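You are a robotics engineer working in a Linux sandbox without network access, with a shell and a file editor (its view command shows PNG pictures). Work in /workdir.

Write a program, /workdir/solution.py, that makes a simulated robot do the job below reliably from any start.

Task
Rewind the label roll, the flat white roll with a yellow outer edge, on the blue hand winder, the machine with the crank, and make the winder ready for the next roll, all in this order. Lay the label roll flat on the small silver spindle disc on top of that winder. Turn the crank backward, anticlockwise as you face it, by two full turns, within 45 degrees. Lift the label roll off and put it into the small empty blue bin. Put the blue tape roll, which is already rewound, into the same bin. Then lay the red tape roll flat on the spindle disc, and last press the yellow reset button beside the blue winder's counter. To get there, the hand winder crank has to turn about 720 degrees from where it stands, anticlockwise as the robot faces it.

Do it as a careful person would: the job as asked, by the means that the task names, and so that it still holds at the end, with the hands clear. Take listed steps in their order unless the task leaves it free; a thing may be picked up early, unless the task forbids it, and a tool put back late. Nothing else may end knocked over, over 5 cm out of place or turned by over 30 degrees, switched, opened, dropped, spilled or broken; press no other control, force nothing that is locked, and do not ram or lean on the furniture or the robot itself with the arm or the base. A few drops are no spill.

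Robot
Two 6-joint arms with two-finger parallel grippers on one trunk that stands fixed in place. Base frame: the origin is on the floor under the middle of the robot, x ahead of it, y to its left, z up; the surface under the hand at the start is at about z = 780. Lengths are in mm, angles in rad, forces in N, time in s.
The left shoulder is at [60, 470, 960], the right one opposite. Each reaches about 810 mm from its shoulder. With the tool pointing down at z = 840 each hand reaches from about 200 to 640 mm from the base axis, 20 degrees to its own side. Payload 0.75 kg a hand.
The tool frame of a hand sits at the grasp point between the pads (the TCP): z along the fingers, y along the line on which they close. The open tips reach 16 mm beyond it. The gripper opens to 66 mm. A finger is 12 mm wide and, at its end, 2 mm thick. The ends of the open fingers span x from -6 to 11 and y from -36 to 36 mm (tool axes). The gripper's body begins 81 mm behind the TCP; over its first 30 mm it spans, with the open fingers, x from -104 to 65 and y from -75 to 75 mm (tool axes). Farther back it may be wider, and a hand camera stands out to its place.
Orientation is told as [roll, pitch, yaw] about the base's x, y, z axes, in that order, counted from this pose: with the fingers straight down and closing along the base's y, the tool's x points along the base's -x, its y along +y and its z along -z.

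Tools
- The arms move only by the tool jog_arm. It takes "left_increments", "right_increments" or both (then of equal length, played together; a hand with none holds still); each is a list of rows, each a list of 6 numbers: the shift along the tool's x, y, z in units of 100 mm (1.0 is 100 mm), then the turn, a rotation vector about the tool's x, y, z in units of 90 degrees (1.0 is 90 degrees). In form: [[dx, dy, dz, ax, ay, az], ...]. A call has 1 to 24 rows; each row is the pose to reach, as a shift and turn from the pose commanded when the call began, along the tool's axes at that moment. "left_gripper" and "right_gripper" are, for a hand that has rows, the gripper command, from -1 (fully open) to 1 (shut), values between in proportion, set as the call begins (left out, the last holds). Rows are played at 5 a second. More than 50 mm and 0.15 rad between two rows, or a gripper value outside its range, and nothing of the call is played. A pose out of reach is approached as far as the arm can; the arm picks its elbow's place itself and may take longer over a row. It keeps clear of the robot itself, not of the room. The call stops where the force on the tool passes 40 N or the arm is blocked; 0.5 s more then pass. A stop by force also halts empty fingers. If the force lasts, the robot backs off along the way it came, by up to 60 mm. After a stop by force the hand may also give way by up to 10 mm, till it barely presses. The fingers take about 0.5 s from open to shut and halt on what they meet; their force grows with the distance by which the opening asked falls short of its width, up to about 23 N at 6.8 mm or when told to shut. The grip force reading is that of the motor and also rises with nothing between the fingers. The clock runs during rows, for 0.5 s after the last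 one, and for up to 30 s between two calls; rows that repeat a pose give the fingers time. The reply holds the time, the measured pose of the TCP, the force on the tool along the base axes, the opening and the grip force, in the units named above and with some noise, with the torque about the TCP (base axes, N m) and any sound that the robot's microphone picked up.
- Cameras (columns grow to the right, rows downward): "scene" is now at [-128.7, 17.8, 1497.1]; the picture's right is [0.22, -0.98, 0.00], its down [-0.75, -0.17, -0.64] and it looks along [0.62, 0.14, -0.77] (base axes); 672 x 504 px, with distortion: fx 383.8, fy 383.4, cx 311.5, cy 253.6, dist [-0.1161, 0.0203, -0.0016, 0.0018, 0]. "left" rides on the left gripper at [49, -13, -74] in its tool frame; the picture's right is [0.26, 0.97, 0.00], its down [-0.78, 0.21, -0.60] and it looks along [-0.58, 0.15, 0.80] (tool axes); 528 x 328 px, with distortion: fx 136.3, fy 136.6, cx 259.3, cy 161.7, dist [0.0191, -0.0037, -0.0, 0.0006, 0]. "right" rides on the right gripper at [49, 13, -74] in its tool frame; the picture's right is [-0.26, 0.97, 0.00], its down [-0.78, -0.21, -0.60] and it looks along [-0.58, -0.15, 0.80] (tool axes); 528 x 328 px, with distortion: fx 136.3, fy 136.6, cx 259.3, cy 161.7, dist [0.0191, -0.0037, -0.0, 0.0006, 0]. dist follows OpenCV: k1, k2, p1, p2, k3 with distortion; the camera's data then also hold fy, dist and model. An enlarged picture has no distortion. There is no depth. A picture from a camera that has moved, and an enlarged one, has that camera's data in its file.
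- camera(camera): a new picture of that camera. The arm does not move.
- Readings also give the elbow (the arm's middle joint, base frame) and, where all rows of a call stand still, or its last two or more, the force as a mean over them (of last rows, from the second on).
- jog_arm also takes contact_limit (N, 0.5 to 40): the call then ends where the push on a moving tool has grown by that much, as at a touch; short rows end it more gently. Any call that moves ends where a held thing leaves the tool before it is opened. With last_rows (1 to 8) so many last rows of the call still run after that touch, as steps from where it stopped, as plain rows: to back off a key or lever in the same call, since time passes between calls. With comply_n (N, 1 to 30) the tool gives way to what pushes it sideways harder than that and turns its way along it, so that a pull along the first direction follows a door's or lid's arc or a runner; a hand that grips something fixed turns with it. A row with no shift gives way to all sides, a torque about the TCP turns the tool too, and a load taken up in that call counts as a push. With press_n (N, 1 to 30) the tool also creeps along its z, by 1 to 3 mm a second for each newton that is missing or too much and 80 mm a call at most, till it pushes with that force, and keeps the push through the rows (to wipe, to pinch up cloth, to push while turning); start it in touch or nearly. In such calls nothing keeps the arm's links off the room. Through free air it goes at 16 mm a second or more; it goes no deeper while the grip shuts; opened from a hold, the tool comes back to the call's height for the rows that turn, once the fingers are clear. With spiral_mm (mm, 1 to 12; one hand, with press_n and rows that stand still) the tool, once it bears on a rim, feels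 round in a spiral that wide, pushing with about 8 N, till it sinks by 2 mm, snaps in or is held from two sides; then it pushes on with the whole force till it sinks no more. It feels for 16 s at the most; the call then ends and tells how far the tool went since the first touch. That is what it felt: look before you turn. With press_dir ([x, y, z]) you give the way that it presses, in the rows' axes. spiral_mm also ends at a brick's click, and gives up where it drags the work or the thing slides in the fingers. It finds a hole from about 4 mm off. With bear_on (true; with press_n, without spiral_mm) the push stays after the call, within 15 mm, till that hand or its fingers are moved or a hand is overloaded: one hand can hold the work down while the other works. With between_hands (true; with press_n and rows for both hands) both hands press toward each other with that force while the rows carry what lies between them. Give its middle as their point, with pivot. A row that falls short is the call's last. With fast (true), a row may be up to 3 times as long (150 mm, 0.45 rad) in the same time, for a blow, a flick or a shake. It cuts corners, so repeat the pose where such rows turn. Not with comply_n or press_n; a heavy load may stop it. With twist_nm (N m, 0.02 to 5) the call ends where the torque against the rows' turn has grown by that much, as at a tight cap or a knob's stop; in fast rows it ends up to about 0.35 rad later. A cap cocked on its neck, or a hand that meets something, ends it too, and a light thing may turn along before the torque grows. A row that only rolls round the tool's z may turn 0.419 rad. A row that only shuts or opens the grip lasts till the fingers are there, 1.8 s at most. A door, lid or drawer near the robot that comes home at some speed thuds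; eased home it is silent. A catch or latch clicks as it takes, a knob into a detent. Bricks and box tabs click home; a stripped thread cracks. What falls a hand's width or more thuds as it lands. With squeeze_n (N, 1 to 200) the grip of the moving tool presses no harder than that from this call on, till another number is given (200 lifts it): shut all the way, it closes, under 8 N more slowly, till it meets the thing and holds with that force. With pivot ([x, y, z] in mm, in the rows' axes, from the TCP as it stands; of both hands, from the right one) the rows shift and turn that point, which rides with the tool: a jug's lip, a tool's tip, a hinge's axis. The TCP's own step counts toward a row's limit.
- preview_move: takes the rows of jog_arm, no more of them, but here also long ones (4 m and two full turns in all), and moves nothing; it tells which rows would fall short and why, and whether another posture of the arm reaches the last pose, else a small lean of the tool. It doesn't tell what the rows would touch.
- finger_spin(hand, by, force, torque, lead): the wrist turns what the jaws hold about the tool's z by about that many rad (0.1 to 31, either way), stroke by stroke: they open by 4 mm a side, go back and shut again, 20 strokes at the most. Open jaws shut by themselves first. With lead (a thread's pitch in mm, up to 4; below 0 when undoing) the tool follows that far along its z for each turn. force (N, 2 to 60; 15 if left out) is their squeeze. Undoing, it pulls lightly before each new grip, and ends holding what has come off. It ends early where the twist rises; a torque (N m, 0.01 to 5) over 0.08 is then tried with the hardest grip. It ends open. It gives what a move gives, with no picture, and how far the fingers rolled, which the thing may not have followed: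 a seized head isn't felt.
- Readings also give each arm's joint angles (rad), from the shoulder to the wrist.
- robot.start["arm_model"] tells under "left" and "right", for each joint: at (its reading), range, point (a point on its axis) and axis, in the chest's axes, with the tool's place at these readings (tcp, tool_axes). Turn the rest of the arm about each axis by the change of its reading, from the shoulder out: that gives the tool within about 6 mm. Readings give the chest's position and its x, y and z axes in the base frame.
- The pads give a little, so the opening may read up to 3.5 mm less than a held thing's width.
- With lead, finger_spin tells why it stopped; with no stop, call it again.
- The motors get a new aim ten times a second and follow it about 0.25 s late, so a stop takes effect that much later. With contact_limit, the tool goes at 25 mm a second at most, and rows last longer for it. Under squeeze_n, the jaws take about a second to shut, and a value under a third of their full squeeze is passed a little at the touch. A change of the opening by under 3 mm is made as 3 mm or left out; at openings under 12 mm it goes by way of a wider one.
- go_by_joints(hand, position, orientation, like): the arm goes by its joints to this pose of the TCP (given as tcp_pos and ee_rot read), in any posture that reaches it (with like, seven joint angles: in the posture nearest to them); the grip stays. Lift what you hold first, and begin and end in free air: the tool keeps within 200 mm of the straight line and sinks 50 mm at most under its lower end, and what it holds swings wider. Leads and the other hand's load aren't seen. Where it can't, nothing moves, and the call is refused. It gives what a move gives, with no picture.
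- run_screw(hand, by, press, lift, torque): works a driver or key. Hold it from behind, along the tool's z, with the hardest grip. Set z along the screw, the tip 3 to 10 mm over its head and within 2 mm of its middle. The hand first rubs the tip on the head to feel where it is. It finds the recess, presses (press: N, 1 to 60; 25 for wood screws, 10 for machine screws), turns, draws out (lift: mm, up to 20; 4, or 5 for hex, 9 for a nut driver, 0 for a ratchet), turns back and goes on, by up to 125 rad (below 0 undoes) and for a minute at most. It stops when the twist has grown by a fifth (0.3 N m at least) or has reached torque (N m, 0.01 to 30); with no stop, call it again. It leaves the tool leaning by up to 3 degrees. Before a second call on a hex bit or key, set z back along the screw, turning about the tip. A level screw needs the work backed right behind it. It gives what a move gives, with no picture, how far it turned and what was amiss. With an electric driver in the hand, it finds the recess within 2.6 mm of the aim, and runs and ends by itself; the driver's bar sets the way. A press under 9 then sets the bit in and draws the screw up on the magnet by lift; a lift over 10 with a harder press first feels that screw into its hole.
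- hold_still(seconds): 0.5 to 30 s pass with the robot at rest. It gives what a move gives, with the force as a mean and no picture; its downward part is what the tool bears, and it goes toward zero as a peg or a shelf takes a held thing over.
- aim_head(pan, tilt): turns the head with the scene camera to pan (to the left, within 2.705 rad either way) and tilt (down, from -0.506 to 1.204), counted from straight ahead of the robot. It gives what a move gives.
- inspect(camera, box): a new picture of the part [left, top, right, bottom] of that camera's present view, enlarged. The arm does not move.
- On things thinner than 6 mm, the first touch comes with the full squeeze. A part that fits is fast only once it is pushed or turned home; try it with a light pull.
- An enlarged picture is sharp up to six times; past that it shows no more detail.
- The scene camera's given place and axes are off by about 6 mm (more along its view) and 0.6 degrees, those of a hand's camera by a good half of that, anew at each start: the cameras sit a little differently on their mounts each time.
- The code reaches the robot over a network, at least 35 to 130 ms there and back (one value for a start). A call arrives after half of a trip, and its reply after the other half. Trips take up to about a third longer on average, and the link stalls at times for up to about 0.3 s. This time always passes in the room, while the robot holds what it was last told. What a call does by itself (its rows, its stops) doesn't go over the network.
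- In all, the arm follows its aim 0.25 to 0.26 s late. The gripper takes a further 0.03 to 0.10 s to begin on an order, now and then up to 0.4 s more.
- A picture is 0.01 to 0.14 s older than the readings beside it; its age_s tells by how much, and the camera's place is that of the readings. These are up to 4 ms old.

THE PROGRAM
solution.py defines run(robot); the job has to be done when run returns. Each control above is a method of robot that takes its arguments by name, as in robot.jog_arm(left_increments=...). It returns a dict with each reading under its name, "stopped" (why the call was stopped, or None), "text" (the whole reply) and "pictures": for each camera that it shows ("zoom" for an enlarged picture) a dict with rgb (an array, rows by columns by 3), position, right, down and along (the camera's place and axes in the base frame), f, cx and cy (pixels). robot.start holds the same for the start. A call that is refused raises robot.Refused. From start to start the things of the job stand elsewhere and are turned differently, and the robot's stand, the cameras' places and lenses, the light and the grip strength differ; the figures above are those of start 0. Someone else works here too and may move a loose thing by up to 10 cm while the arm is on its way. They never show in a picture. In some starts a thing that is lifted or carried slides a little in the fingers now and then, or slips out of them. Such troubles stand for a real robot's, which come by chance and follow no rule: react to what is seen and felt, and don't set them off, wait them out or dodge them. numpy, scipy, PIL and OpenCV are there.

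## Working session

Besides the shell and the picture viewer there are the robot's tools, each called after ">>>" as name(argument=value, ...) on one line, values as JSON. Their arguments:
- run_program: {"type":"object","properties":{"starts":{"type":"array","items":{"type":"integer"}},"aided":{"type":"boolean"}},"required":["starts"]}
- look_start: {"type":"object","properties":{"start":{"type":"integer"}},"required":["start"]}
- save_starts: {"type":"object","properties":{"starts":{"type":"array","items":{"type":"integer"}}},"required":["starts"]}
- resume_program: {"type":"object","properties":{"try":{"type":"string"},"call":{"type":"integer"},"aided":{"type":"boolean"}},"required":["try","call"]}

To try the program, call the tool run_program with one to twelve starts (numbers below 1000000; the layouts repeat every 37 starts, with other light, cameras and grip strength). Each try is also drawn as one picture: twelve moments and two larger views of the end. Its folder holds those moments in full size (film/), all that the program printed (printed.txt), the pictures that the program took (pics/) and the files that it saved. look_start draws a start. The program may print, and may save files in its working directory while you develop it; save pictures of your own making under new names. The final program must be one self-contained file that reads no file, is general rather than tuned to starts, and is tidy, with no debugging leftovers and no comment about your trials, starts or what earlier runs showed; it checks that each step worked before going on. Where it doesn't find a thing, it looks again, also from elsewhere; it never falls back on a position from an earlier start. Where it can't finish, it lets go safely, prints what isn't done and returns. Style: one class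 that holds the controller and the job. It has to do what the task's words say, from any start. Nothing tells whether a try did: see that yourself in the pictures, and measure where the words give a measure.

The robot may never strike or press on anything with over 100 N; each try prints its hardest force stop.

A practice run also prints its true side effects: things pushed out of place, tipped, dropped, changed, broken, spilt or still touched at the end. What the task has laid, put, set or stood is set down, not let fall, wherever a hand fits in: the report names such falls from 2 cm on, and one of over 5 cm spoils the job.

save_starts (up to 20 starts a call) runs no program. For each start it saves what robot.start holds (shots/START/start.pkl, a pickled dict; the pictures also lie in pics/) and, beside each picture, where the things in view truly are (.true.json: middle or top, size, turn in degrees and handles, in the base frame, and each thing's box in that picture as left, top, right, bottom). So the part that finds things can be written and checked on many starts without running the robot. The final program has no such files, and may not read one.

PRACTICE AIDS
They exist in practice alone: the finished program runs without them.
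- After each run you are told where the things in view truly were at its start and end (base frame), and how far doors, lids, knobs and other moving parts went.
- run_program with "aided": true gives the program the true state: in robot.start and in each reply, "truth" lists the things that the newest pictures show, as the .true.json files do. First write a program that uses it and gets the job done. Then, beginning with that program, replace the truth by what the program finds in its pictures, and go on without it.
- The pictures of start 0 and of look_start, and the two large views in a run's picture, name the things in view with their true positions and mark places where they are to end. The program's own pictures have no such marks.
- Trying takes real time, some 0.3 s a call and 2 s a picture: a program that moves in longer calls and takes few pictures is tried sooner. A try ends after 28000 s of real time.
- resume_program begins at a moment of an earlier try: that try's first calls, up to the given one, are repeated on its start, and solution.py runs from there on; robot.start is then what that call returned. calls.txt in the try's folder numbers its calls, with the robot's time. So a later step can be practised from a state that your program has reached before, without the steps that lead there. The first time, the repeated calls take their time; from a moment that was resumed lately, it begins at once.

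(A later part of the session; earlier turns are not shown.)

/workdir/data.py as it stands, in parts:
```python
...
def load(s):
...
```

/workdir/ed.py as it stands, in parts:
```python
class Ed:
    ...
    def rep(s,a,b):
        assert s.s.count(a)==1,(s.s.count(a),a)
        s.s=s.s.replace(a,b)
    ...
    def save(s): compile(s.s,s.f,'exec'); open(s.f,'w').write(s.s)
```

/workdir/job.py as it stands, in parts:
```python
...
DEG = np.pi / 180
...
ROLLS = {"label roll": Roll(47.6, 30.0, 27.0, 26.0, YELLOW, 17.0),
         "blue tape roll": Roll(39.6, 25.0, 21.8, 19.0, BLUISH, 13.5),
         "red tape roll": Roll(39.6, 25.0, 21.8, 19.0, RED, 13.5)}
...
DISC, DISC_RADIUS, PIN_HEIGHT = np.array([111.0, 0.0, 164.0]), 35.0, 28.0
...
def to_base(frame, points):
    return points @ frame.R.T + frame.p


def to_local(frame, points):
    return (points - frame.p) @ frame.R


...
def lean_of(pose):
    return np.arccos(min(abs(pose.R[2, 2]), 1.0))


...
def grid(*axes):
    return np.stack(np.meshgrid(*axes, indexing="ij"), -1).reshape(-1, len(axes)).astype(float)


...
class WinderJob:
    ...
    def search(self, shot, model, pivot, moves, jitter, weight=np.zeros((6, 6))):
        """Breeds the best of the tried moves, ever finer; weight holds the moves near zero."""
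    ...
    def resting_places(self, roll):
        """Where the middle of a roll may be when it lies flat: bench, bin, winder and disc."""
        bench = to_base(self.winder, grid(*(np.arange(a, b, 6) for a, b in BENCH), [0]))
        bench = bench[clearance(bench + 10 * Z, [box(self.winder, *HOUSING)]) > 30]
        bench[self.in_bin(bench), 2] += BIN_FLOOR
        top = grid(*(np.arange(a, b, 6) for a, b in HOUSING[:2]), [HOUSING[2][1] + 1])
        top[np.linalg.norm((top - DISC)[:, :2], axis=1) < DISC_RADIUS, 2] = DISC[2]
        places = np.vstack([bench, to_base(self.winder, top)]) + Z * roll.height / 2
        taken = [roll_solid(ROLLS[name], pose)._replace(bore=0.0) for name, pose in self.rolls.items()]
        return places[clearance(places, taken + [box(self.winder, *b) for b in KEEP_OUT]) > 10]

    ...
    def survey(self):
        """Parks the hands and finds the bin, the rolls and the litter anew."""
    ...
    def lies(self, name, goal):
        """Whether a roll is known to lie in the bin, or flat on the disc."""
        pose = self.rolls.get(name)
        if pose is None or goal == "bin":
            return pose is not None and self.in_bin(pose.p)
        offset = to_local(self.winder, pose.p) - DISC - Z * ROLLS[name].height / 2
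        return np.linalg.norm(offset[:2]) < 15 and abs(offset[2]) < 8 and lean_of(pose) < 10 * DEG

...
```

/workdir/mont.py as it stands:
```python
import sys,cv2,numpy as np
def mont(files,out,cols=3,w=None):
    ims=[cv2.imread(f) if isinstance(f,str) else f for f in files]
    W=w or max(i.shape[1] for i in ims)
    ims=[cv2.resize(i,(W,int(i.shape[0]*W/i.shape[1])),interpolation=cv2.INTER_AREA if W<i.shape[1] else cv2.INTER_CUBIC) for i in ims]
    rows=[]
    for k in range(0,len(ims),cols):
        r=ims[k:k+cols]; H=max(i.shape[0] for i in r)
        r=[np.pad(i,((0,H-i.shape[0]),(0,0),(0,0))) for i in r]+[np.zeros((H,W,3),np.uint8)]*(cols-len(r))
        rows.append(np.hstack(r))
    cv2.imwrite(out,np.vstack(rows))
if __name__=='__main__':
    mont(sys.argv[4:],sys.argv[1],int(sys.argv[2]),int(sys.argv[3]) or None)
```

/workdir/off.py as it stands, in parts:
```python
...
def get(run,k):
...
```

```bash
cd /workdir && sed -n 900,1397p job.py
```

```text
                self.rolls[name] = pose
            elif screened:
                self.rolls[name] = last[0]
        self.litter = []
        self.litter = self.find_litter(shot)
        self.surveyed = self.reply

    def seek(self, name):
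        """Looks from other places for a roll that the survey has missed."""
        def find(shot):
            pose, merit = self.find_roll(shot, name, self.resting_places(ROLLS[name]), 2 * LYING)
            return pose if merit > 0.5 else None

        pose = self.first_found(find)
        if pose is None:
            raise Retry(f"the {name} is not in sight")
        self.rolls[name] = pose
        self.litter = [s for s in self.litter if np.linalg.norm(s.p - pose.p) > ROLLS[name].radius + 15]

    def lies(self, name, goal):
        """Whether a roll is known to lie in the bin, or flat on the disc."""
        pose = self.rolls.get(name)
        if pose is None or goal == "bin":
            return pose is not None and self.in_bin(pose.p)
        offset = to_local(self.winder, pose.p) - DISC - Z * ROLLS[name].height / 2
        return np.linalg.norm(offset[:2]) < 15 and abs(offset[2]) < 8 and lean_of(pose) < 10 * DEG

    # ------------------------------------------------------------------- the hands' own sight

    def calibrate_camera(self, hand):
        """Learns from the open fingers in its picture how a hand's camera is mounted."""
        self.set_gap(hand, FULL_GAP)
        shot, tool = self.picture(hand), self.pose(hand)
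        shot["mask"][:] = 1
        model = finger_model(self.gap(hand))
        seen, score = self.locate(shot, lambda pose, eye: (placed(model, pose), []), tool,
                                  np.array([4, 4, 4] + [0.4 * DEG] * 3))
        if score[0] > 0.6:
            self.mount[hand] = compose(compose(inverse(seen), tool), self.mount[hand])

    def correct(self, hand, seen, known):
        """A thing at known showed at seen: the hand is out by as much."""
        true, read = compose(compose(known, inverse(seen)), self.pose(hand)), self.reading(hand)
        self.shift[hand], self.twist[hand] = true.p - read.p, read.R.T @ true.R

    def load_solids(self, hand):
        if not self.holds(hand):
            return []
        solid = roll_solid(ROLLS[self.load.name], compose(self.pose(hand), inverse(self.load.grip)))
        return [solid._replace(half=solid.half + 3, bore=0.0)]

    def look(self, hand):
        """A picture from a hand's camera; it also measures how a held roll hangs in the fingers."""
        shot, tool = self.picture(hand), self.pose(hand)
        if self.holds(hand):
            seen, score = self.locate(shot, self.roll_builder(self.load.name),
                                      compose(tool, inverse(self.load.grip)),
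                                      np.array([4, 4, 4, 7 * DEG, 7 * DEG, 0]))
            if score[0] > 0.35:
                self.load = self.load._replace(grip=compose(inverse(seen), tool))
        return shot

    def sight(self, shot, hand, build, pose, mm, degrees):
        """Where a large thing shows in a hand's picture, and how well it fits there."""
        others = self.load_solids(hand) + [roll_solid(ROLLS[n], p) for n, p in self.rolls.items()]
        pivot = Pose(self.pose(hand).p, np.eye(3))  # the hand's errors turn about the hand
        offset = compose(inverse(pivot), pose)
        seen, score = self.locate(shot, lambda at, eye: build(compose(at, offset), eye), pivot,
                                  np.array([mm] * 3 + [degrees * DEG] * 3), others)
        return compose(seen, offset), score[0]

    def sight_well(self, hand, build, guesses, mm, degrees, shot):
        """Corrects a hand by a large thing that is known to be at the first of these guesses."""
        starts = [(guesses[0], k) for k in (0.6, 1, 1.7)] + [(guess, 1) for guess in guesses[1:]]
        seen, score = max((self.sight(shot, hand, build, guess, mm * k, degrees) for guess, k in starts),
                          key=lambda fit: fit[1])
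        error, p = compose(guesses[0], inverse(seen)), self.pose(hand).p
        shift, twist = np.linalg.norm([to_base(error, p) - p, turn_of(error.R)], axis=1)
        if score < 0.4 or shift > 10 + 2.6 * mm or twist > 14 * DEG:
            raise Retry(f"the {hand} camera does not show what it should")
        self.correct(hand, seen, guesses[0])

    def sight_winder(self, hand, mm, degrees):
        build = partial(self.build_winder, crank=self.crank)
        self.sight_well(hand, build, [self.winder], mm, degrees, self.look(hand))

    def sight_bin(self, hand, mm, degrees):
        """The bin may have been moved, so rival places for it are tried too."""
        shot, steps = self.look(hand), np.arange(-110, 111, 7)
        model = bin_model()
        rim = placed(Model(model.edges[model.edges[:, 2] > 38], model.probes[:0]), self.bin._replace(p=0))
        rivals = self.sweep(shot, rim, self.bin.p + grid(steps, steps, [0]), np.arange(-24, 25, 6) * DEG, 3, 25)
        guesses = [self.bin] + [Pose(p, R @ self.bin.R) for p, R in rivals]
        self.sight_well(hand, self.build_bin, guesses, mm, degrees, shot)

    def sight_crank(self, hand):
        """Finds the hand's place and the crank's angle together."""
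        shot, fits, angle = self.look(hand), {}, self.crank
        for offsets in ((0, -10, 10), (-5, 5), (-2.5, 2.5)):
            for crank in angle + np.array(offsets) * DEG:
                fits[crank] = self.sight(shot, hand, partial(self.build_winder, crank=crank), self.winder, 5, 1.5)
            angle = max(fits, key=lambda crank: fits[crank][1])
        seen, score = fits[angle]
        if score < 0.45:
            raise Retry("the crank is not where it should be")
        self.crank = angle
        self.correct(hand, seen, self.winder)

    def see_roll(self, hand, name, span):
        """Where a roll shows in a hand's camera, up to about span from its known place."""
        known, steps = self.rolls[name], np.arange(-span, span + 1, 5)
        places = known.p + grid(steps, steps, (-12, 0, 12))
        doubt = np.array([5, 5, 5, 3 * DEG, 3 * DEG, 0])
        seen, merit = self.find_roll(self.picture(hand), name, places, doubt, [known], 2)
        if merit < 0.4:
            del self.rolls[name]
            raise Retry(f"the {name} is not where it was")
        return Pose(seen.p, align(known.R[:, 2], seen.R[:, 2]) @ known.R)

    def sight_roll(self, hand, name, span):
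        """Small differences are the hand's own errors; beyond them the roll has been moved."""
        known, seen = self.rolls[name], self.see_roll(hand, name, span)
        offset = (seen.p - known.p) * [1, 1, 0]
        moved = unit(offset) * max(np.linalg.norm(offset) - 18, 0)
        self.rolls[name] = Pose(known.p + moved, known.R)
        self.correct(hand, seen, self.rolls[name])
        if np.linalg.norm(moved) > 20:
            raise Retry(f"the {name} has been moved")

    # ------------------------------------------------------------------------------ planning

    def costs(self, hand, poses, points, solids, way_in=HOVER * Z):
        """What speaks against each of many tool poses: reach, wrist and nearness to things."""
        cost = np.zeros(len(poses.p))
        for p in (poses.p, poses.p + way_in):
            q, reach = self.joints(hand, self.as_read(hand, Pose(p, poses.R)))
            cost += (excess(reach, 545, 25) + excess(reach, REACH - 5, 2) + excess(-reach, -260, 20)
                     + excess(-q[:, 4], -0.55, 0.25) + excess(-q[:, 4], -0.28, 0.02)
                     + excess(q[:, 4], 1.9, 0.05) + excess(np.abs(q[:, 3]), 0.5, 0.8)
                     + excess(np.abs(q[:, 3]), 1.4, 0.05) + excess(np.abs(q[:, 5]), 0.6, 1.2)
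                     + excess(np.abs(q[:, 5]), 2.3, 0.05))
        fair = np.flatnonzero(cost < TOO_COSTLY)
        if len(fair):
            cloud = spread(Pose(poses.p[fair], poses.R[fair]), points)
            wanted = 6 + np.clip(-points[:, 2] / 6, 0, 14)  # more room away from the fingertips
            room = np.minimum(clearance(cloud, solids, 20), cloud[..., 2] - TABLE + 2)
            lack = ((wanted - room) / wanted).max(1)
            cost[fair] += excess(lack, 0, 0.4) + excess(lack, 0.85, 0.04)
        return cost

    def best_yaw(self, hand, grip, place, gap, solids):
        """The least cost of a grip on a roll at this place, and the roll's frame for it."""
        frames = Pose(place.p, place.R @ about(Z, YAWS))
        cost = self.costs(hand, compose(frames, grip), hand_points(gap), solids)
        return cost.min(), Pose(place.p, frames.R[cost.argmin()])

    def tilt_cost(self, place, tilt):
        """A hand that is tilted far sees little of the bin under it."""
        return (tilt / 0.8) ** 2 + excess(tilt, 25 * DEG, 8 * DEG) * self.in_bin(place.p)

    def grip_costs(self, name, place):
        roll, solids = ROLLS[name], self.solids(but=name)
        return np.array([self.best_yaw(hand, wall_grip(roll, tilt, side), place, open_gap(roll), solids)[0]
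                         + self.tilt_cost(place, tilt) for hand, tilt, side in GRIPS])

    def goal_places(self, name, goal):
        """Where a roll may be laid. In the bin the first goes to the back, the second beside it."""
        roll = ROLLS[name]
        if goal == "disc":
            return [Pose(to_base(self.winder, DISC + Z * roll.height / 2), np.eye(3))]
        inside = [(to_local(self.bin, pose.p), ROLLS[n].radius) for n, pose in self.rolls.items()
                  if n != name and self.in_bin(pose.p)]
        back, side = roll.radius - 92, 56 - roll.radius
        spots = grid(np.arange(back, 88 - roll.radius, 2), (-side, side), [BIN_FLOOR + roll.height / 2])
        room = np.full(len(spots), 4.0)
        for p, radius in inside:
            room = np.minimum(room, np.linalg.norm((spots - p)[:, :2], axis=1) - radius - roll.radius)
        good = spots[room > room.max() - 1.5]
        return [Pose(to_base(self.bin, good[good[:, 1] == y][0]), np.eye(3)) for y in np.unique(good[:, 1])]

    def relay_places(self, name):
        """Free places on the bench, where one hand can leave a roll for another grip."""
        roll = ROLLS[name]
        spots = to_base(self.winder, grid(np.arange(BENCH[0][0] + 85, 200, 10), np.arange(-500, 60, 10), [0]))
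        room = clearance(spots[:, None] + np.outer([5, 35, 66], Z), self.solids(but=name), 130).min(1)
        far = np.max([np.linalg.norm(spots - self.shoulder[hand], axis=1) for hand in HANDS], 0)
        score = np.minimum(room - roll.radius, 50) - 0.25 * far
        score[room < roll.radius + 12] = -np.inf
        places = []
        while len(places) < 10 and np.isfinite(score.max()):
            best = score.argmax()
            place = Pose(spots[best] + Z * roll.height / 2, np.eye(3))
            places.append((place, excess(roll.radius + 35 - room[best], 0, 8)
                           + 20 * self.hidden_share(name, place)))
            score[np.linalg.norm(spots - spots[best], axis=1) < 45] = -np.inf
        return places

    def destinations(self, name, goal):
        """Each place to take a roll to: its kind, pose, the cost after it and its grips' costs."""
        options = [(goal, place, 0.0, self.grip_costs(name, place)) for place in self.goal_places(name, goal)]
        direct = np.min([option[3] for option in options], 0)
        if not self.load and (direct + self.grip_costs(name, self.rolls[name])).min() < RELAY_COST:
            return options
        for place, cramped in self.relay_places(name):
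            costs = self.grip_costs(name, place)
            options.append(("bench", place, RELAY_COST + cramped + (costs + direct).min(), costs))
        return options

    # -------------------------------------------------------------------------- moving a roll

    def pick(self, name, options):
        roll = ROLLS[name]
        onward = np.min([after + costs for _, _, after, costs in options], 0)
        total = self.grip_costs(name, self.rolls[name]) + onward
        if total.min() > 2 * TOO_COSTLY:
            raise Retry(f"there is no way to take the {name}")
        hand, tilt, side = GRIPS[total.argmin()]
        grip = wall_grip(roll, tilt, side)
        self.rolls[name] = self.best_yaw(hand, grip, self.rolls[name], open_gap(roll), self.solids(name))[1]
        self.set_gap(hand, open_gap(roll))
        self.travel(hand, raised(compose(self.rolls[name], grip), HOVER + 10))
        for span, height in ((110, roll.depth + 14), (30, 0)):
            self.sight_roll(hand, name, span)
            goal = compose(self.rolls[name], grip)
            self.move(hand, raised(goal, roll.depth + 14), within=2.5)
            self.move(hand, raised(goal, height), step=6, within=2.5)
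        self.set_gap(hand, 0)
        del self.rolls[name]
        if not 6 < self.gap(hand) < roll.radius - roll.hole + 7:
            self.set_gap(hand, open_gap(roll))
            raise Retry(f"the grip missed the {name}")
        self.load = Load(hand, name, grip)
        self.move(hand, self.within_reach(hand, raised(goal, HOVER)), step=10)
        self.look(hand)

    def put(self, options):
        """Takes the held roll to the best of these places and sets it down there."""
        hand, name, grip = self.load
        roll, solids, plans = ROLLS[name], self.solids(), []
        for kind, place, after, _ in options:
            for lean in np.array([0, -5, 5, -10, 10]) * DEG:
                leant = compose(Pose(Z * roll.radius * abs(lean), about(Y, lean)), grip)
                cost, frame = self.best_yaw(hand, leant, place, open_gap(roll) - 6, solids)
                cost += self.tilt_cost(place, lean_of(leant)) + (lean / 0.1) ** 2
                plans.append((cost + after, kind, frame, lean))
        cost, kind, frame, lean = min(plans, key=lambda plan: plan[0])
        if cost > 4 * TOO_COSTLY:
            raise Retry(f"there is no way to lay the {name} down")
        aside = 3.0 * np.sign(grip.p[1]) * (kind == "disc")  # keeps the inner finger off the pin
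        frame = compose(frame, Pose(np.array([0, aside, roll.radius * abs(lean)]), about(Y, lean)))
        heights = {"disc": (HOVER, PIN_HEIGHT + 10, 10), "bin": (85, 72, 25), "bench": (HOVER, 18)}[kind]
        self.travel(hand, self.within_reach(hand, raised(compose(frame, self.load.grip), heights[0])))
        for stage, height in enumerate(heights[1:]):
            if kind == "bench":
                self.look(hand)
            else:
                sight = self.sight_winder if kind == "disc" else self.sight_bin
                sight(hand, *((11.0, 3.0) if stage == 0 else (4.0, 1.5)))
            goal = compose(frame, self.load.grip)
            self.move(hand, raised(goal, heights[stage] if stage else height), within=2.5)
            self.move(hand, raised(goal, height), step=8, within=2.5)
        left_over = heights[-1] - self.push(hand, raised(goal, heights[-1]), -Z, heights[-1] + 25, 7.0, 4.0)
        if not -22 < left_over < (35 if kind == "bin" else 14):
            raise Retry(f"the {name} does not come to rest where it should")
        self.release()

    def push(self, hand, start, direction, length, lag, stride, least=0.0):
        """Feels along a line till the tool trails by lag, and relaxes; gives how far it got.

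        Short of the least distance it pushes on till the robot stops it.
        """
        got = 0.0
        for distance in np.arange(stride, length + lag, stride):
            try:
                self.move(hand, Pose(start.p + distance * direction, start.R), step=60, free=False)
            except Retry:
                if self.load and self.gap(hand) < 4:
                    raise
                return max(got, (self.pose(hand).p - start.p) @ direction)
            got = (self.pose(hand).p - start.p) @ direction
            if distance - got > lag and got > least:
                break
        self.relax(hand)
        return got

    def relax(self, hand):
        """Takes the load off the arm without moving it."""
        self.follow(hand, self.joints_now(hand), 60, free=False)

    def release(self):
        hand, name, grip = self.load
        pose = compose(self.pose(hand), inverse(grip))
        self.set_gap(hand, self.gap(hand) + 14)
        self.load = None
        self.rolls[name] = Pose(pose.p, np.eye(3))
        self.move_by(hand, 20 * Z, step=6)
        self.move(hand, self.within_reach(hand, raised(self.pose(hand), HOVER - 15)))

    def withdraw(self):
        """Takes both hands back from where a step went wrong."""
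        self.surveyed = None
        if self.load and self.gap(self.load.hand) < 4:
            self.load = None
        for hand in HANDS:
            pose = self.pose(hand)
            if clearance(to_base(pose, hand_points(0)), self.solids()).min() < 25 or pose.p[2] < TABLE + 50:
                if not self.holds(hand):
                    self.set_gap(hand, max(self.gap(hand), 36))
                way = Z if self.holds(hand) else unit(Z * 0.5 - pose.R[:, 2])
                self.move(hand, self.within_reach(hand, Pose(pose.p + 40 * way, pose.R)), step=8)

    def bring(self, name, goal):
        """One leg of a roll's way to the disc or the bin; true if it is there already."""
        self.survey()
        if self.load and self.load.name != name:
            self.set_aside()
            return False
        if not self.load and name not in self.rolls:
            self.seek(name)
        if self.lies(name, goal):
            return True
        options = self.destinations(name, goal)
        if not self.load:
            self.pick(name, options)
        self.put(options)
        return False

    def set_aside(self):
        """Lays the held roll on a free part of the bench."""
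        self.put([("bench", place, cost, None) for place, cost in self.relay_places(self.load.name)])

    # ---------------------------------------------------------------------- crank and button

    def crank_pose(self, angle, lean, back=0.0):
        """The tool on the crank's handle, leaning sideways about it, or drawn back from it."""
        R = self.winder.R @ about(X, lean) @ tool_axes(0.0, CRANK_TILT)
        p = to_base(self.winder, handle_place(angle) + CRANK_GRIP * X)
        return Pose(p - (3 + back) * R[:, 2], R)

    def look_at_crank(self):
        """Reads the crank's angle in the scene camera, within half a turn of what it was."""
        self.park("left")
        shot = self.zoom(to_base(self.winder, grid((-100, 0), (-80, 80), (10, 160))))
        eye, angles = to_local(self.winder, shot["frame"].p), self.crank + np.arange(-180, 180) * DEG
        scores = [self.match(shot, placed(crank_model(angle, eye), self.winder), self.winder.p,
                             np.zeros((1, 6)))[0] @ [1, 0.3] for angle in angles]
        if max(scores) < 0.45:
            raise Retry("the crank is not in sight")
        self.crank = angles[np.argmax(scores)]

    def stroke_end(self):
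        """Strokes are quarter turns that end on the diagonals, where the hand has room."""
        goal = self.crank_goal
        way = np.sign(goal - self.crank)
        diagonal = (np.round((self.crank + way * 70 * DEG) / (np.pi / 2) - 0.5) + 0.5) * np.pi / 2
        return self.crank + way * min(abs(diagonal - self.crank), abs(goal - self.crank), 100 * DEG)

    def sweep_handle(self, hand, angles, leans, back, **options):
        path = [self.joints_for(hand, self.crank_pose(angle, lean, back))
                for angle, lean in zip(np.linspace(*angles, 13), np.linspace(*leans, 13))]
        self.follow(hand, path[1:], **options)

    def wind(self):
        """Turns the crank toward its goal; true if it is there already.

        The handle is fixed to its crank, so the hand turns with it and grips anew for each stroke.
        """
        hand, goal, lean = "left", self.crank_goal, None
        if not self.bring("label roll", "disc"):
            return False
        self.look_at_crank()
        if abs(goal - self.crank) < 12 * DEG:
            return True
        self.set_gap(hand, CRANK_GAP)
        for _ in range(14):
            if abs(goal - self.crank) < 8 * DEG:
                break
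            end = self.stroke_end()
            before, lean = lean, (end - self.crank) / 2
            if before is None:
                self.travel(hand, self.crank_pose(self.crank, lean, 60))
                self.sight_winder(hand, 11.0, 3.0)
                self.move(hand, self.crank_pose(self.crank, lean, CRANK_BACK))
            else:
                self.sweep_handle(hand, (self.crank, self.crank), (-before, lean), CRANK_BACK, step=20)
            self.sight_crank(hand)
            end = self.crank + np.clip(end - self.crank, -100 * DEG, 100 * DEG)
            self.move(hand, self.crank_pose(self.crank, lean), step=8, within=3)
            self.set_gap(hand, 0)
            if not 10 < self.gap(hand) < 26:
                raise Retry("the grip missed the crank's handle")
            start, self.crank = self.crank, (self.crank + end) / 2
            self.sweep_handle(hand, (start, end), (lean, lean - end + start), 0, step=13, free=False)
            self.crank, lean = end, end - start - lean
            self.relax(hand)
            self.set_gap(hand, CRANK_GAP)
            self.move_by(hand, -CRANK_BACK * self.pose(hand).R[:, 2], step=10)
        self.move_by(hand, -20 * self.pose(hand).R[:, 2])
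        return False

    def press_reset(self):
        """Presses the button with the shut fingertips; true if it was felt to go home."""
        hand, inward = "left", self.winder.R[:, 0]
        stances = grid(np.arange(-40, 21, 10), (55, 62, 69, 76)) * DEG
        R = np.array([self.winder.R @ tool_axes(yaw, tilt) for yaw, tilt in stances])
        p = to_base(self.winder, BUTTON + Z) - R @ NOSE
        cost = sum(self.costs(hand, Pose(p - back * inward, R), hand_points(gap), self.solids(), -30 * inward)
                   for back, gap in ((10, 0), (35, FULL_GAP)))
        best = np.argmin(cost + 8 * (1 - R[:, :, 2] @ inward))

        def before_button(distance, height=0.0):
            return Pose(p[best] - distance * inward + height * Z, R[best])

        self.set_gap(hand, FULL_GAP)
        self.travel(hand, before_button(60, 30))
        self.sight_winder(hand, 11.0, 3.0)
        self.move(hand, before_button(25), step=10, within=3)
        self.sight_winder(hand, 4.0, 1.5)
        self.set_gap(hand, 0)
        self.move(hand, before_button(8), step=8, within=2)
        travel = self.push(hand, before_button(8), inward, 8 + BUTTON_TRAVEL + 6, 4.0, 2.5, 11.0) - 8
        self.move(hand, before_button(50), step=10)
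        return 2 < travel < BUTTON_TRAVEL + 4.5

    # ------------------------------------------------------------------------------- the job

    def get_ready(self):
        """Clears the view, finds the winder and learns the errors of the hands."""
        for hand in HANDS:
            self.restate_aim(hand, self.reading(hand))
            self.park(hand)
            self.calibrate_camera(hand)
        for self.pan in (0.12, 0.5, -0.3):
            self.face(self.pan)
            self.winder = self.find_winder()
            if self.winder:
                break
        else:
            raise Retry("the winder is not in sight")
        self.look_at_crank()
        self.crank_goal = self.crank + 4 * np.pi
        self.survey()
        self.travel("left", compose(self.winder, Pose(np.array([-150.0, -40, 190]), tool_axes(-0.15, 30 * DEG))))
        self.sight_winder("left", 14.0, 3.5)
        self.shift["right"] = 0.7 * self.shift["left"]  # the scene camera's error is common to both
        return True

    def all_in_place(self):
        """True if all rolls are where they are to end; else one of them is moved on."""
        return all(self.bring(name, goal) for name, goal in END_PLACES.items())

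    def finish(self):
        return self.all_in_place() and self.press_reset() and self.all_in_place()

    def persist(self, step, tries=12):
        """Repeats a step, with a new look each time, till it reports that it is done."""
        troubled = False
        for _ in range(tries):
            try:
                if troubled:
                    troubled = False
                    self.withdraw()
                if step():
                    return True
            except (Retry, self.robot.Refused) as why:
                troubled = True
                print(f"A step went wrong: {why}")
        return False

    def let_go(self):
        """Lays down what is held and takes the hands clear."""
        self.withdraw()
        if self.load:
            self.set_aside()
        for hand in HANDS:
            self.set_gap(hand, FULL_GAP)
            self.park(hand)
        return True

    def run(self):
        steps = [("find the winder and the bin", self.get_ready),
                 ("lay the label roll on the disc", partial(self.bring, "label roll", "disc")),
                 ("turn the crank back by two turns", self.wind),
                 ("put the label roll into the bin", partial(self.bring, "label roll", "bin")),
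                 ("put the blue tape roll into the bin", partial(self.bring, "blue tape roll", "bin")),
                 ("lay the red tape roll on the disc", partial(self.bring, "red tape roll", "disc")),
                 ("press the reset button", self.finish)]
        while steps and self.persist(steps[0][1]):
            steps.pop(0)
        if steps:
            self.persist(self.let_go, tries=4)
            print("Not done: " + "; ".join(title for title, _ in steps) + ".")
        else:
            print("The job is done.")


def run(robot):
    WinderJob(robot).run()
```

```bash
cd /workdir; cat dbg.py; cat off.py; cat ed.py; cat lg.py; cat summ.py; cat t7.py; ls; ls runs 2>/dev/null | tail -20
```

```text
"""dev wrapper: logs to log.txt, overlays to ov/, raw shots to shots.pkl"""
import os,sys,time,pickle,traceback,json
import numpy as np,cv2
import job
from job import *
np.set_printoptions(precision=1,suppress=True,linewidth=220)
def f(a,n=1): return '['+' '.join(f'{v:.{n}f}' for v in np.ravel(a))+']'
class Spy:
    def __init__(s,r,o): s._r=r; s._o=o; s.start=r.start; s.Refused=r.Refused; s.n=0; s.truth={}
    def __getattr__(s,k):
        fn=getattr(s._r,k)
        def g(**kw):
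            s.n+=1; r=fn(**kw)
            for t in r.get('truth') or []:
                if t['name'].startswith('hand winder') and 'now' in t: s.truth[t['name']]=t['now']
            snd=[l for l in r.get('text','').split('\n') if any(w in l for w in('sound','heard','click','thud'))]
            if snd or r.get('stopped'): s._o.log('REPLY',k,str(snd)[:150],(r.get('stopped') or '')[:80])
            s.last=r; return r
        return g
class Dbg(WinderJob):
    def __init__(s,robot):
        s.out=open('log.txt','w'); s.k=0; os.makedirs('ov',exist_ok=True); os.makedirs('raw',exist_ok=True); s.t0=time.process_time(); s.ov=None; s.depth=0
        super().__init__(Spy(robot,s))
    def log(s,*a): print(f"c{s.robot.n} t{s.reply.get('t',0):.0f}",' '*s.depth,*a,file=s.out,flush=True)
    def flush(s):
        if s.ov is not None: cv2.imwrite(f'ov/{s.k:03d}.jpg',s.ov)
    def picture(s,camera,region=None):
        s.flush(); sh=super().picture(camera,region); s.k+=1; sh['k']=s.k; sh['cam']=camera
        s.ov=cv2.resize(sh['rgb'][...,::-1],None,fx=2,fy=2,interpolation=cv2.INTER_CUBIC)
        if camera in HANDS:
            cs,_=cv2.findContours((sh['mask']<.5).astype(np.uint8),cv2.RETR_LIST,cv2.CHAIN_APPROX_SIMPLE); cv2.drawContours(s.ov,[c*2 for c in cs],-1,(0,128,255),1)
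        cv2.putText(s.ov,str(s.k),(5,30),0,1,(0,255,255),2)
        st={k:getattr(s,k) for k in('reply','aim','shift','twist','mount','load','winder','bin','crank','rolls','litter','shoulder','white','trim','pan','crank_goal')}
        st['reply']={k:v for k,v in st['reply'].items() if k not in('pictures','text')}
        raw={k:v for k,v in sh.items() if k not in('rgb','tone','edges','colours','mask')}
        raw['png']=cv2.imencode('.png',sh['rgb'])[1]; raw['mask']=cv2.imencode('.png',sh['mask'].astype(np.uint8))[1]
        pickle.dump((raw,st,s.robot.last.get('truth')),open(f'raw/{s.k:03d}.pkl','wb'))
        return sh
    def locate(s,shot,build,pose,doubt,others=(),**k):
        p,sc=super().locate(shot,build,pose,doubt,others,**k)
        s.fits=getattr(s,'fits',[])+[(p,sc,shot,build,others)]
        return p,sc
    def correct(s,h,seen,known):
        a=s.pose(h); super().correct(h,seen,known); b=s.pose(h)
        s.log('corr',h[0],f(b.p-a.p),f(turn_of(b.R@a.R.T)/DEG),'shift',f(s.shift[h]),'tw',f(turn_of(s.twist[h])/DEG))
    def move(s,h,goal,step=15.,within=None,free=True):
        n=s.robot.n; super().move(h,goal,step,within,free); p=s.pose(h)
        s.log('move',h[0],f(goal.p,0),'err',f(p.p-goal.p),f'{np.linalg.norm(turn_of(p.R@goal.R.T))/DEG:.1f}d','n',s.robot.n-n,'F',f(s.reply[h+'_ft_force'],0))
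    def travel(s,h,goal):
        super().travel(h,goal); p=s.pose(h); q,r=s.joints(h,s.reading(h))
        s.log('travel',h[0],f(goal.p,0),'err',f(p.p-goal.p),f'tilt {np.arccos(-goal.R[2,2])/DEG:.0f} q',f(q,2),f'r{r:.0f} trim',f(s.trim[h]*1000,0))
    def set_gap(s,h,g):
        super().set_gap(h,g); s.log('gap',h[0],f'{g:.0f} ->',s.gap(h))
    def look(s,h):
        if not s.holds(h): return super().look(h)
        a=s.load.grip; s.fits=[]; r=super().look(h); b=s.load.grip
        s.drawbest(); s.fits=[x for x in s.fits]; d=compose(a,inverse(b)); s.log('load #%d'%s.k,f(s.fits[-1][1],2),'d',f(d.p),f(turn_of(d.R)/DEG),'grip',f(b.p),'gap',s.gap(s.load.hand)); s.fits=[]; return r
    def draw(s,shot,build,p,others=(),col=(0,255,0)):
        m,so=build(p,shot['frame'].p); m=s.visible(shot,m,[*so,*others])
        for q in s.project(shot,m.edges[:,:3]): cv2.circle(s.ov,tuple(((q+.5)*2).astype(int)),1,col,-1)
    def drawbest(s):
        if s.fits:
            p,sc,shot,build,others=max(s.fits,key=lambda x:x[1][0] if x[2]['cam']!='scene' and len(s.fits)!=3 else x[1].prod())
            if shot['k']==s.k: s.draw(shot,build,p,others,(0,255,0) if sc[0]>.45 else (255,0,255))
    def find_litter(s,shot):
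        L=super().find_litter(shot)
        for t in L:
            for q in s.project(shot,circle(t.p,26,16)[:,:3]): cv2.circle(s.ov,tuple(((q+.5)*2).astype(int)),2,(0,0,255),-1)
        return L
def wrap(name,post=None,pre=None):
    def g(s,*a,**k):
        if pre: s.log(name,pre(s,*a))
        s.fits=[]; s.depth+=bool(pre)
        try: r=getattr(super(Dbg,s),name)(*a,**k)
        except Exception as e:
            s.drawbest(); s.log(name,'#%d'%s.k,'EXC',repr(e)[:160],[f(x[1],2) for x in s.fits[-6:]]); raise
        finally: s.depth-=bool(pre)
        if post: s.drawbest(); s.log(name,'#%d'%s.k,post(s,r,*a))
        return r
    setattr(Dbg,name,g)
P=lambda p:'None' if p is None else f(p.p,0)+f(turn_of(p.R)/DEG,0)
best=lambda s:[f(x[1],2) for x in sorted(s.fits,key=lambda x:-x[1].prod())[:3]]
wrap('find_roll',lambda s,r,sh,n,*a:f'{n} {P(r[0])} {r[1]:.2f} {best(s)}')
wrap('find_bin',lambda s,r,*a:f'{P(r)} {best(s)}')
wrap('find_winder',lambda s,r,*a:f'{P(r)} {f(s.fits[-1][1],2)}')
cr=lambda s,r,*a:f'{s.crank/DEG:.0f} truth {s.robot.truth.get("hand winder crank")} {f([x[1][0] for x in s.fits],2)}'
wrap('look_at_crank',cr); wrap('sight_crank',cr)
wrap('sight_well',lambda s,r,*a:f([x[1][0] for x in s.fits],2))
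wrap('calibrate_camera',lambda s,r,h:f'{f(s.mount[h].p)} {f(s.fits[-1][1],2)}')
wrap('push',lambda s,r,*a:f'got {r:.1f} of {a[3]:.0f} truth {s.robot.truth}')
wrap('destinations',lambda s,r,*a:' '.join(f'{k}{f(p.p[:2],0)}{af:.0f}+{c[:len(c)//2].min():.0f}/{c[len(c)//2:].min():.0f}' for k,p,af,c in r))
for n in('bring','pick','put','wind','press_reset','withdraw','seek','let_go'): wrap(n,pre=lambda s,*a:' '.join(x for x in a if isinstance(x,str)))
def run(robot,fn=None):
    j=Dbg(robot)
    try: (fn or Dbg.run)(j)
    except Exception:
        j.log(traceback.format_exc()); print(traceback.format_exc()[-500:])
    j.flush(); j.log('end cpu',time.process_time()-j.t0)
import pickle,glob,cv2,numpy as np
import job
from job import *
from mont import mont
np.set_printoptions(precision=2,suppress=True,linewidth=200)
class Rb:
    Refused=RuntimeError
def get(run,k):
    d=glob.glob(f'/workdir/runs/{run}*')[0] if not run.startswith('/') else run
    raw,st,truth=pickle.load(open(f'{d}/raw/{k:03d}.pkl','rb'))
    j=WinderJob.__new__(WinderJob); j.__dict__.update(st); j.random=np.random.default_rng(0); j.robot=Rb(); j.trim={h:np.zeros(6) for h in HANDS}
    sh=dict(raw); sh['rgb']=cv2.imdecode(raw['png'],1); sh['mask']=np.ones(sh['rgb'].shape[:2],np.float32)
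    j.overview=getattr(j,'overview',sh); white=getattr(j,'white',np.ones(3))
    if sh['cam'] in HANDS:
        for fg in finger_points(j.gap(sh['cam'])): j.blank(sh,to_base(j.pose(sh['cam']),fg))
        white=np.median(sh['rgb'][sh['mask']==0],0)+10
    j.add_maps(sh,white)
    j.picture=lambda *a,**k:dict(sh); j.zoom=lambda *a:dict(sh)
    return j,sh,truth
def draw(j,sh,pts,K=2,box=None,gamma=.7,col=(0,255,0),im=None):
    if im is None:
        im=cv2.resize(sh['rgb'][...,::-1],None,fx=K,fy=K,interpolation=cv2.INTER_CUBIC); im=(255*(im/255.)**gamma).astype(np.uint8)
    for q in j.project(sh,pts[:,:3]): cv2.circle(im,tuple(((q+.5)*K).astype(int)),1,col,-1)
    return im if box is None else im[box[1]*K:box[3]*K,box[0]*K:box[2]*K]
class Ed:
    def __init__(s,f='job.py'): s.f=f; s.s=open(f).read()
    def rep(s,a,b):
        assert s.s.count(a)==1,(s.s.count(a),a)
        s.s=s.s.replace(a,b)
    def cut(s,a,b,new):
        assert s.s.count(a)==1,(s.s.count(a),a)
        i=s.s.index(a); j=s.s.index(b,i+1); s.s=s.s[:i]+new+s.s[j:]
    def save(s): compile(s.s,s.f,'exec'); open(s.f,'w').write(s.s)
import sys,re,glob
# lg.py run start from to [pattern-to-drop]
L=open(glob.glob(f'/workdir/runs/{sys.argv[1]}_start{sys.argv[2]}/log.txt')[0]).read().split('\n')
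a,b=int(sys.argv[3]),int(sys.argv[4]); drop=sys.argv[5] if len(sys.argv)>5 else 'NOTHING'
for l in L:
    m=re.match(r'c(\d+) ',l)
    if m and a<=int(m[1])<=b and not re.search(drop,l):
        l=re.sub(r" \['\[.*","",l); l=re.sub(r' t\d+ +',' ',l); l=re.sub(r' truth \{.*','',l); print(l[:150])
import sys,glob,re
for d in sorted(glob.glob(f'/workdir/runs/{sys.argv[1]}_*'),key=lambda d:int(d.split('start')[1])):
    L=open(d+'/log.txt').read().split('\n'); o=[]
    for l in L:
        w=l.split()
        if len(w)<3: continue
        if 'EXC' in l:
            m=l[l.index('EXC')+4:][:70]
            if not o or m not in o[-1]: o.append(f'\n   !{w[0]} {w[2]} {w[3]} {m}\n  ')
        elif w[2]=='pick': o.append(w[3][0].upper())
        elif w[2]=='push': o.append(f'{w[5]}/{w[7]}')
        elif w[2]=='sight_crank' and w[6]!='None': o.append(f'{float(w[4])+float(w[6]):+.0f}')
        elif w[2]=='end': o.append(f'{w[1]} cpu{float(w[4]):.0f}')
    print(d.split('/')[-1],' '.join(o))
from off import *
import sys,re
def cases(run):
    for d in sorted(glob.glob(f'runs/{run}_start*'),key=lambda d:int(d.split('start')[1])):
        b=0;first=1
        for l in open(d+'/log.txt'):
            if re.search(r' bring \w+ .* bin',l): b=1
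            if re.search(r' bring .* disc| wind |press_reset',l): b=0
            if ' put ' in l: first=1
            if b and 'sight_well' in l: yield '/workdir/'+d,int(re.search(r'#(\d+)',l)[1]),first; first=0
def one(a):
    d,k,first=a; j,sh,tr=get(d,k); h=sh['cam']; j.look(h); j.look=lambda h:sh
    B=[t for t in tr if t['name']=='wound bin']; 
    if not B: return f'{d[-7:]} {k} no truth'
    B=B[0]; Bp=Pose(np.array(B['centre'][:2]+[780.]),about(Z,(B['yaw']-90)*DEG))
    bel=lambda:compose(j.pose(h),inverse(j.load.grip)).p
    R=min([t for t in tr if 'roll' in t['name'] and 'centre' in t],key=lambda t:np.linalg.norm(t['centre']-bel()))
    true=to_local(Bp,np.array(R['centre'])); e0=to_local(j.bin,bel())-true
    try: j.sight_bin(h,*((11.,3.) if first else (4.,1.5))); e1=(to_local(j.bin,bel())-true).round()
    except Retry: e1='R'
    return f"{d.split('start')[1]}:{k} {h[0]} {j.load.name[0]} tilt{lean_of(j.pose(h))/DEG:.0f} yaw{(turn_of(j.bin.R@Bp.R.T)[2])/DEG:.0f} true{true.round()} before{e0.round()} after{e1}"
if __name__=='__main__':
    from multiprocessing import Pool
    for o in Pool(2).map(one,list(cases(sys.argv[1]))): print(o)
__pycache__
bins.py
data.py
dbg.py
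dev.py
e1.py
ed.py
fit0.py
fr.py
fr2.py
job.py
last.py
lg.py
meas.py
meas2.py
mont.py
off.py
pics
runs
shots
solution.py
start0
summ.py
t1.py
t2.py
t3.py
t4.py
t5.py
t6.py
t7.py
tab.py
v
009_start0
009_start1
009_start2
010_start0
011_start1
011_start14
011_start3
011_start9
012_start16
012_start24
012_start25
012_start26
012_start27
012_start29
012_start30
012_start31
012_start34
012_start36
012_start4
012_start9
```

```bash
cd /workdir && cp job.py v/job_012.py && cat > /tmp/e.py <<'E'
import sys; sys.path.insert(0,'/workdir')
from ed import Ed
e=Ed('/workdir/job.py')
e.rep('''        top[np.linalg.norm((top - DISC)[:, :2], axis=1) < DISC_RADIUS, 2] = DISC[2]
        places = np.vstack([bench, to_base(self.winder, top)]) + Z * roll.height / 2
''','''        top = top[np.linalg.norm((top - DISC)[:, :2], axis=1) > DISC_RADIUS + roll.radius]
        disc = DISC + grid(*[np.arange(-15, 16, 5)] * 2, [0])
        places = np.vstack([bench, to_base(self.winder, np.vstack([top, disc]))]) + Z * roll.height / 2
''')
e.save()
E
python3 /tmp/e.py
cat > t8.py <<'E'
# survey offline on all scene survey pictures of a run
from off import *
import sys,re
def cases(run,only):
    for d in sorted(glob.glob(f'runs/{run}_start*'),key=lambda d:int(d.split('start')[1])):
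        if only and d.split('start')[1] not in only: continue
        n=0
        for l in open(d+'/log.txt'):
            if 'find_bin #' in l and n<9: n+=1; yield '/workdir/'+d,int(re.search(r'#(\d+)',l)[1])
def one(a):
    d,k=a; j,sh,tr=get(d,k)
    if sh['cam']!='scene': return ''
    j.park=lambda h:None; j.surveyed=None
    ov=[kk for kk in range(1,8) if (lambda r:r['cam']=='scene' and 'dist' in r)(pickle.load(open(f'{d}/raw/{kk:03d}.pkl','rb'))[0])]
    j.overview=get(d,ov[0])[1]
    j.survey(); o=f"{d.split('start')[1]}:{k}"
    T={t['name']:t for t in tr}
    W=[t for t in tr if t['name']=='hand winder crank']
    for n in ROLLS:
        t=[t for t in tr if 'centre' in t and t['name']=={'label roll':'label roll'}.get(n,n)]
        if n not in j.rolls: o+=f' {n[0]}:-'; continue
        p=j.rolls[n].p; c=min([np.array(t['centre']) for t in tr if 'roll' in t['name'] and 'centre' in t],key=lambda c:np.linalg.norm(c-p))
        if c[2]>900: o+=f" {n[0]}:DISC {(to_local(j.winder,p)-DISC-Z*ROLLS[n].height/2).round()} lean{lean_of(j.rolls[n])/DEG:.0f} {j.lies(n,'disc')}"
    return o if 'DISC' in o or ':-' in o else ''
if __name__=='__main__':
    from multiprocessing import Pool
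    for o in Pool(2).map(one,list(cases(sys.argv[1],sys.argv[2:]))):
        if o: print(o)
E
time python3 t8.py 012
```

```text
4:14 l:DISC [-3. -1. -4.] lean2 True
4:26 l:DISC [-4. -6. -6.] lean2 True
4:50 r:DISC [ -4. -12.  -2.] lean2 True
4:53 r:DISC [ -3. -12.  -3.] lean2 True
9:14 l:DISC [-8. -5.  5.] lean1 True
9:20 l:DISC [0. 2. 2.] lean1 True
9:32 l:DISC [4. 4. 0.] lean1 True
16:14 l:DISC [-1. -2.  0.] lean1 True
16:26 l:DISC [-2.  1. -0.] lean1 True
16:33 l:-
16:53 r:DISC [-5. -4. -1.] lean1 True
24:14 l:DISC [-6. -4. -1.] lean2 True
24:22 l:DISC [-1. -9. -2.] lean2 True
24:30 l:DISC [-5. -4. -3.] lean2 True
25:14 l:DISC [ 4. -4. -0.] lean1 True
25:21 l:DISC [ 5. -1. -1.] lean0 True
25:29 l:DISC [ 6. -0. -1.] lean0 True
25:53 r:DISC [-3. -3. -0.] lean1 True
26:14 l:DISC [-1.  4.  4.] lean3 True
26:26 l:DISC [-3.  4.  5.] lean3 True
26:33 l:-
26:35 l:-
27:14 l:DISC [21. 18.  1.] lean9 False
27:16 l:DISC [20. 18.  1.] lean9 False
27:18 l:DISC [21. 18.  1.] lean9 False
27:20 l:DISC [20. 18.  1.] lean10 False
27:22 l:DISC [20. 18.  1.] lean9 False
27:24 l:DISC [20. 18.  1.] lean10 False
27:26 l:DISC [31. 21. -9.] lean15 False
29:14 l:DISC [1. 2. 0.] lean0 True
29:21 l:DISC [-6. -4. -0.] lean0 True
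29:28 l:DISC [-5. -5.  0.] lean0 True
29:32 l:DISC [-4. -6.  0.] lean0 True
29:37 l:DISC [-4.  4.  1.] lean0 True
30:14 l:DISC [ 1. -0.  1.] lean0 True
30:26 l:DISC [-1.  4.  2.] lean0 True
31:14 l:DISC [4. 8. 6.] lean1 True
31:26 l:DISC [5. 7. 6.] lean1 True
31:55 r:DISC [ 7. 12.  1.] lean2 True
34:16 l:DISC [-0. -3. -3.] lean2 True
34:28 l:DISC [-2. -3. -4.] lean1 True
34:52 r:DISC [-9. -5.  1.] lean2 True
36:14 l:DISC [-7.  7. 12.] lean3 False
36:20 l:DISC [ 1. 13.  9.] lean3 False
36:26 l:DISC [ 4. 14.  4.] lean4 True
36:38 l:DISC [ 3. 14.  5.] lean4 True
real	3m53.160s
user	7m2.108s
sys	0m25.795s
```

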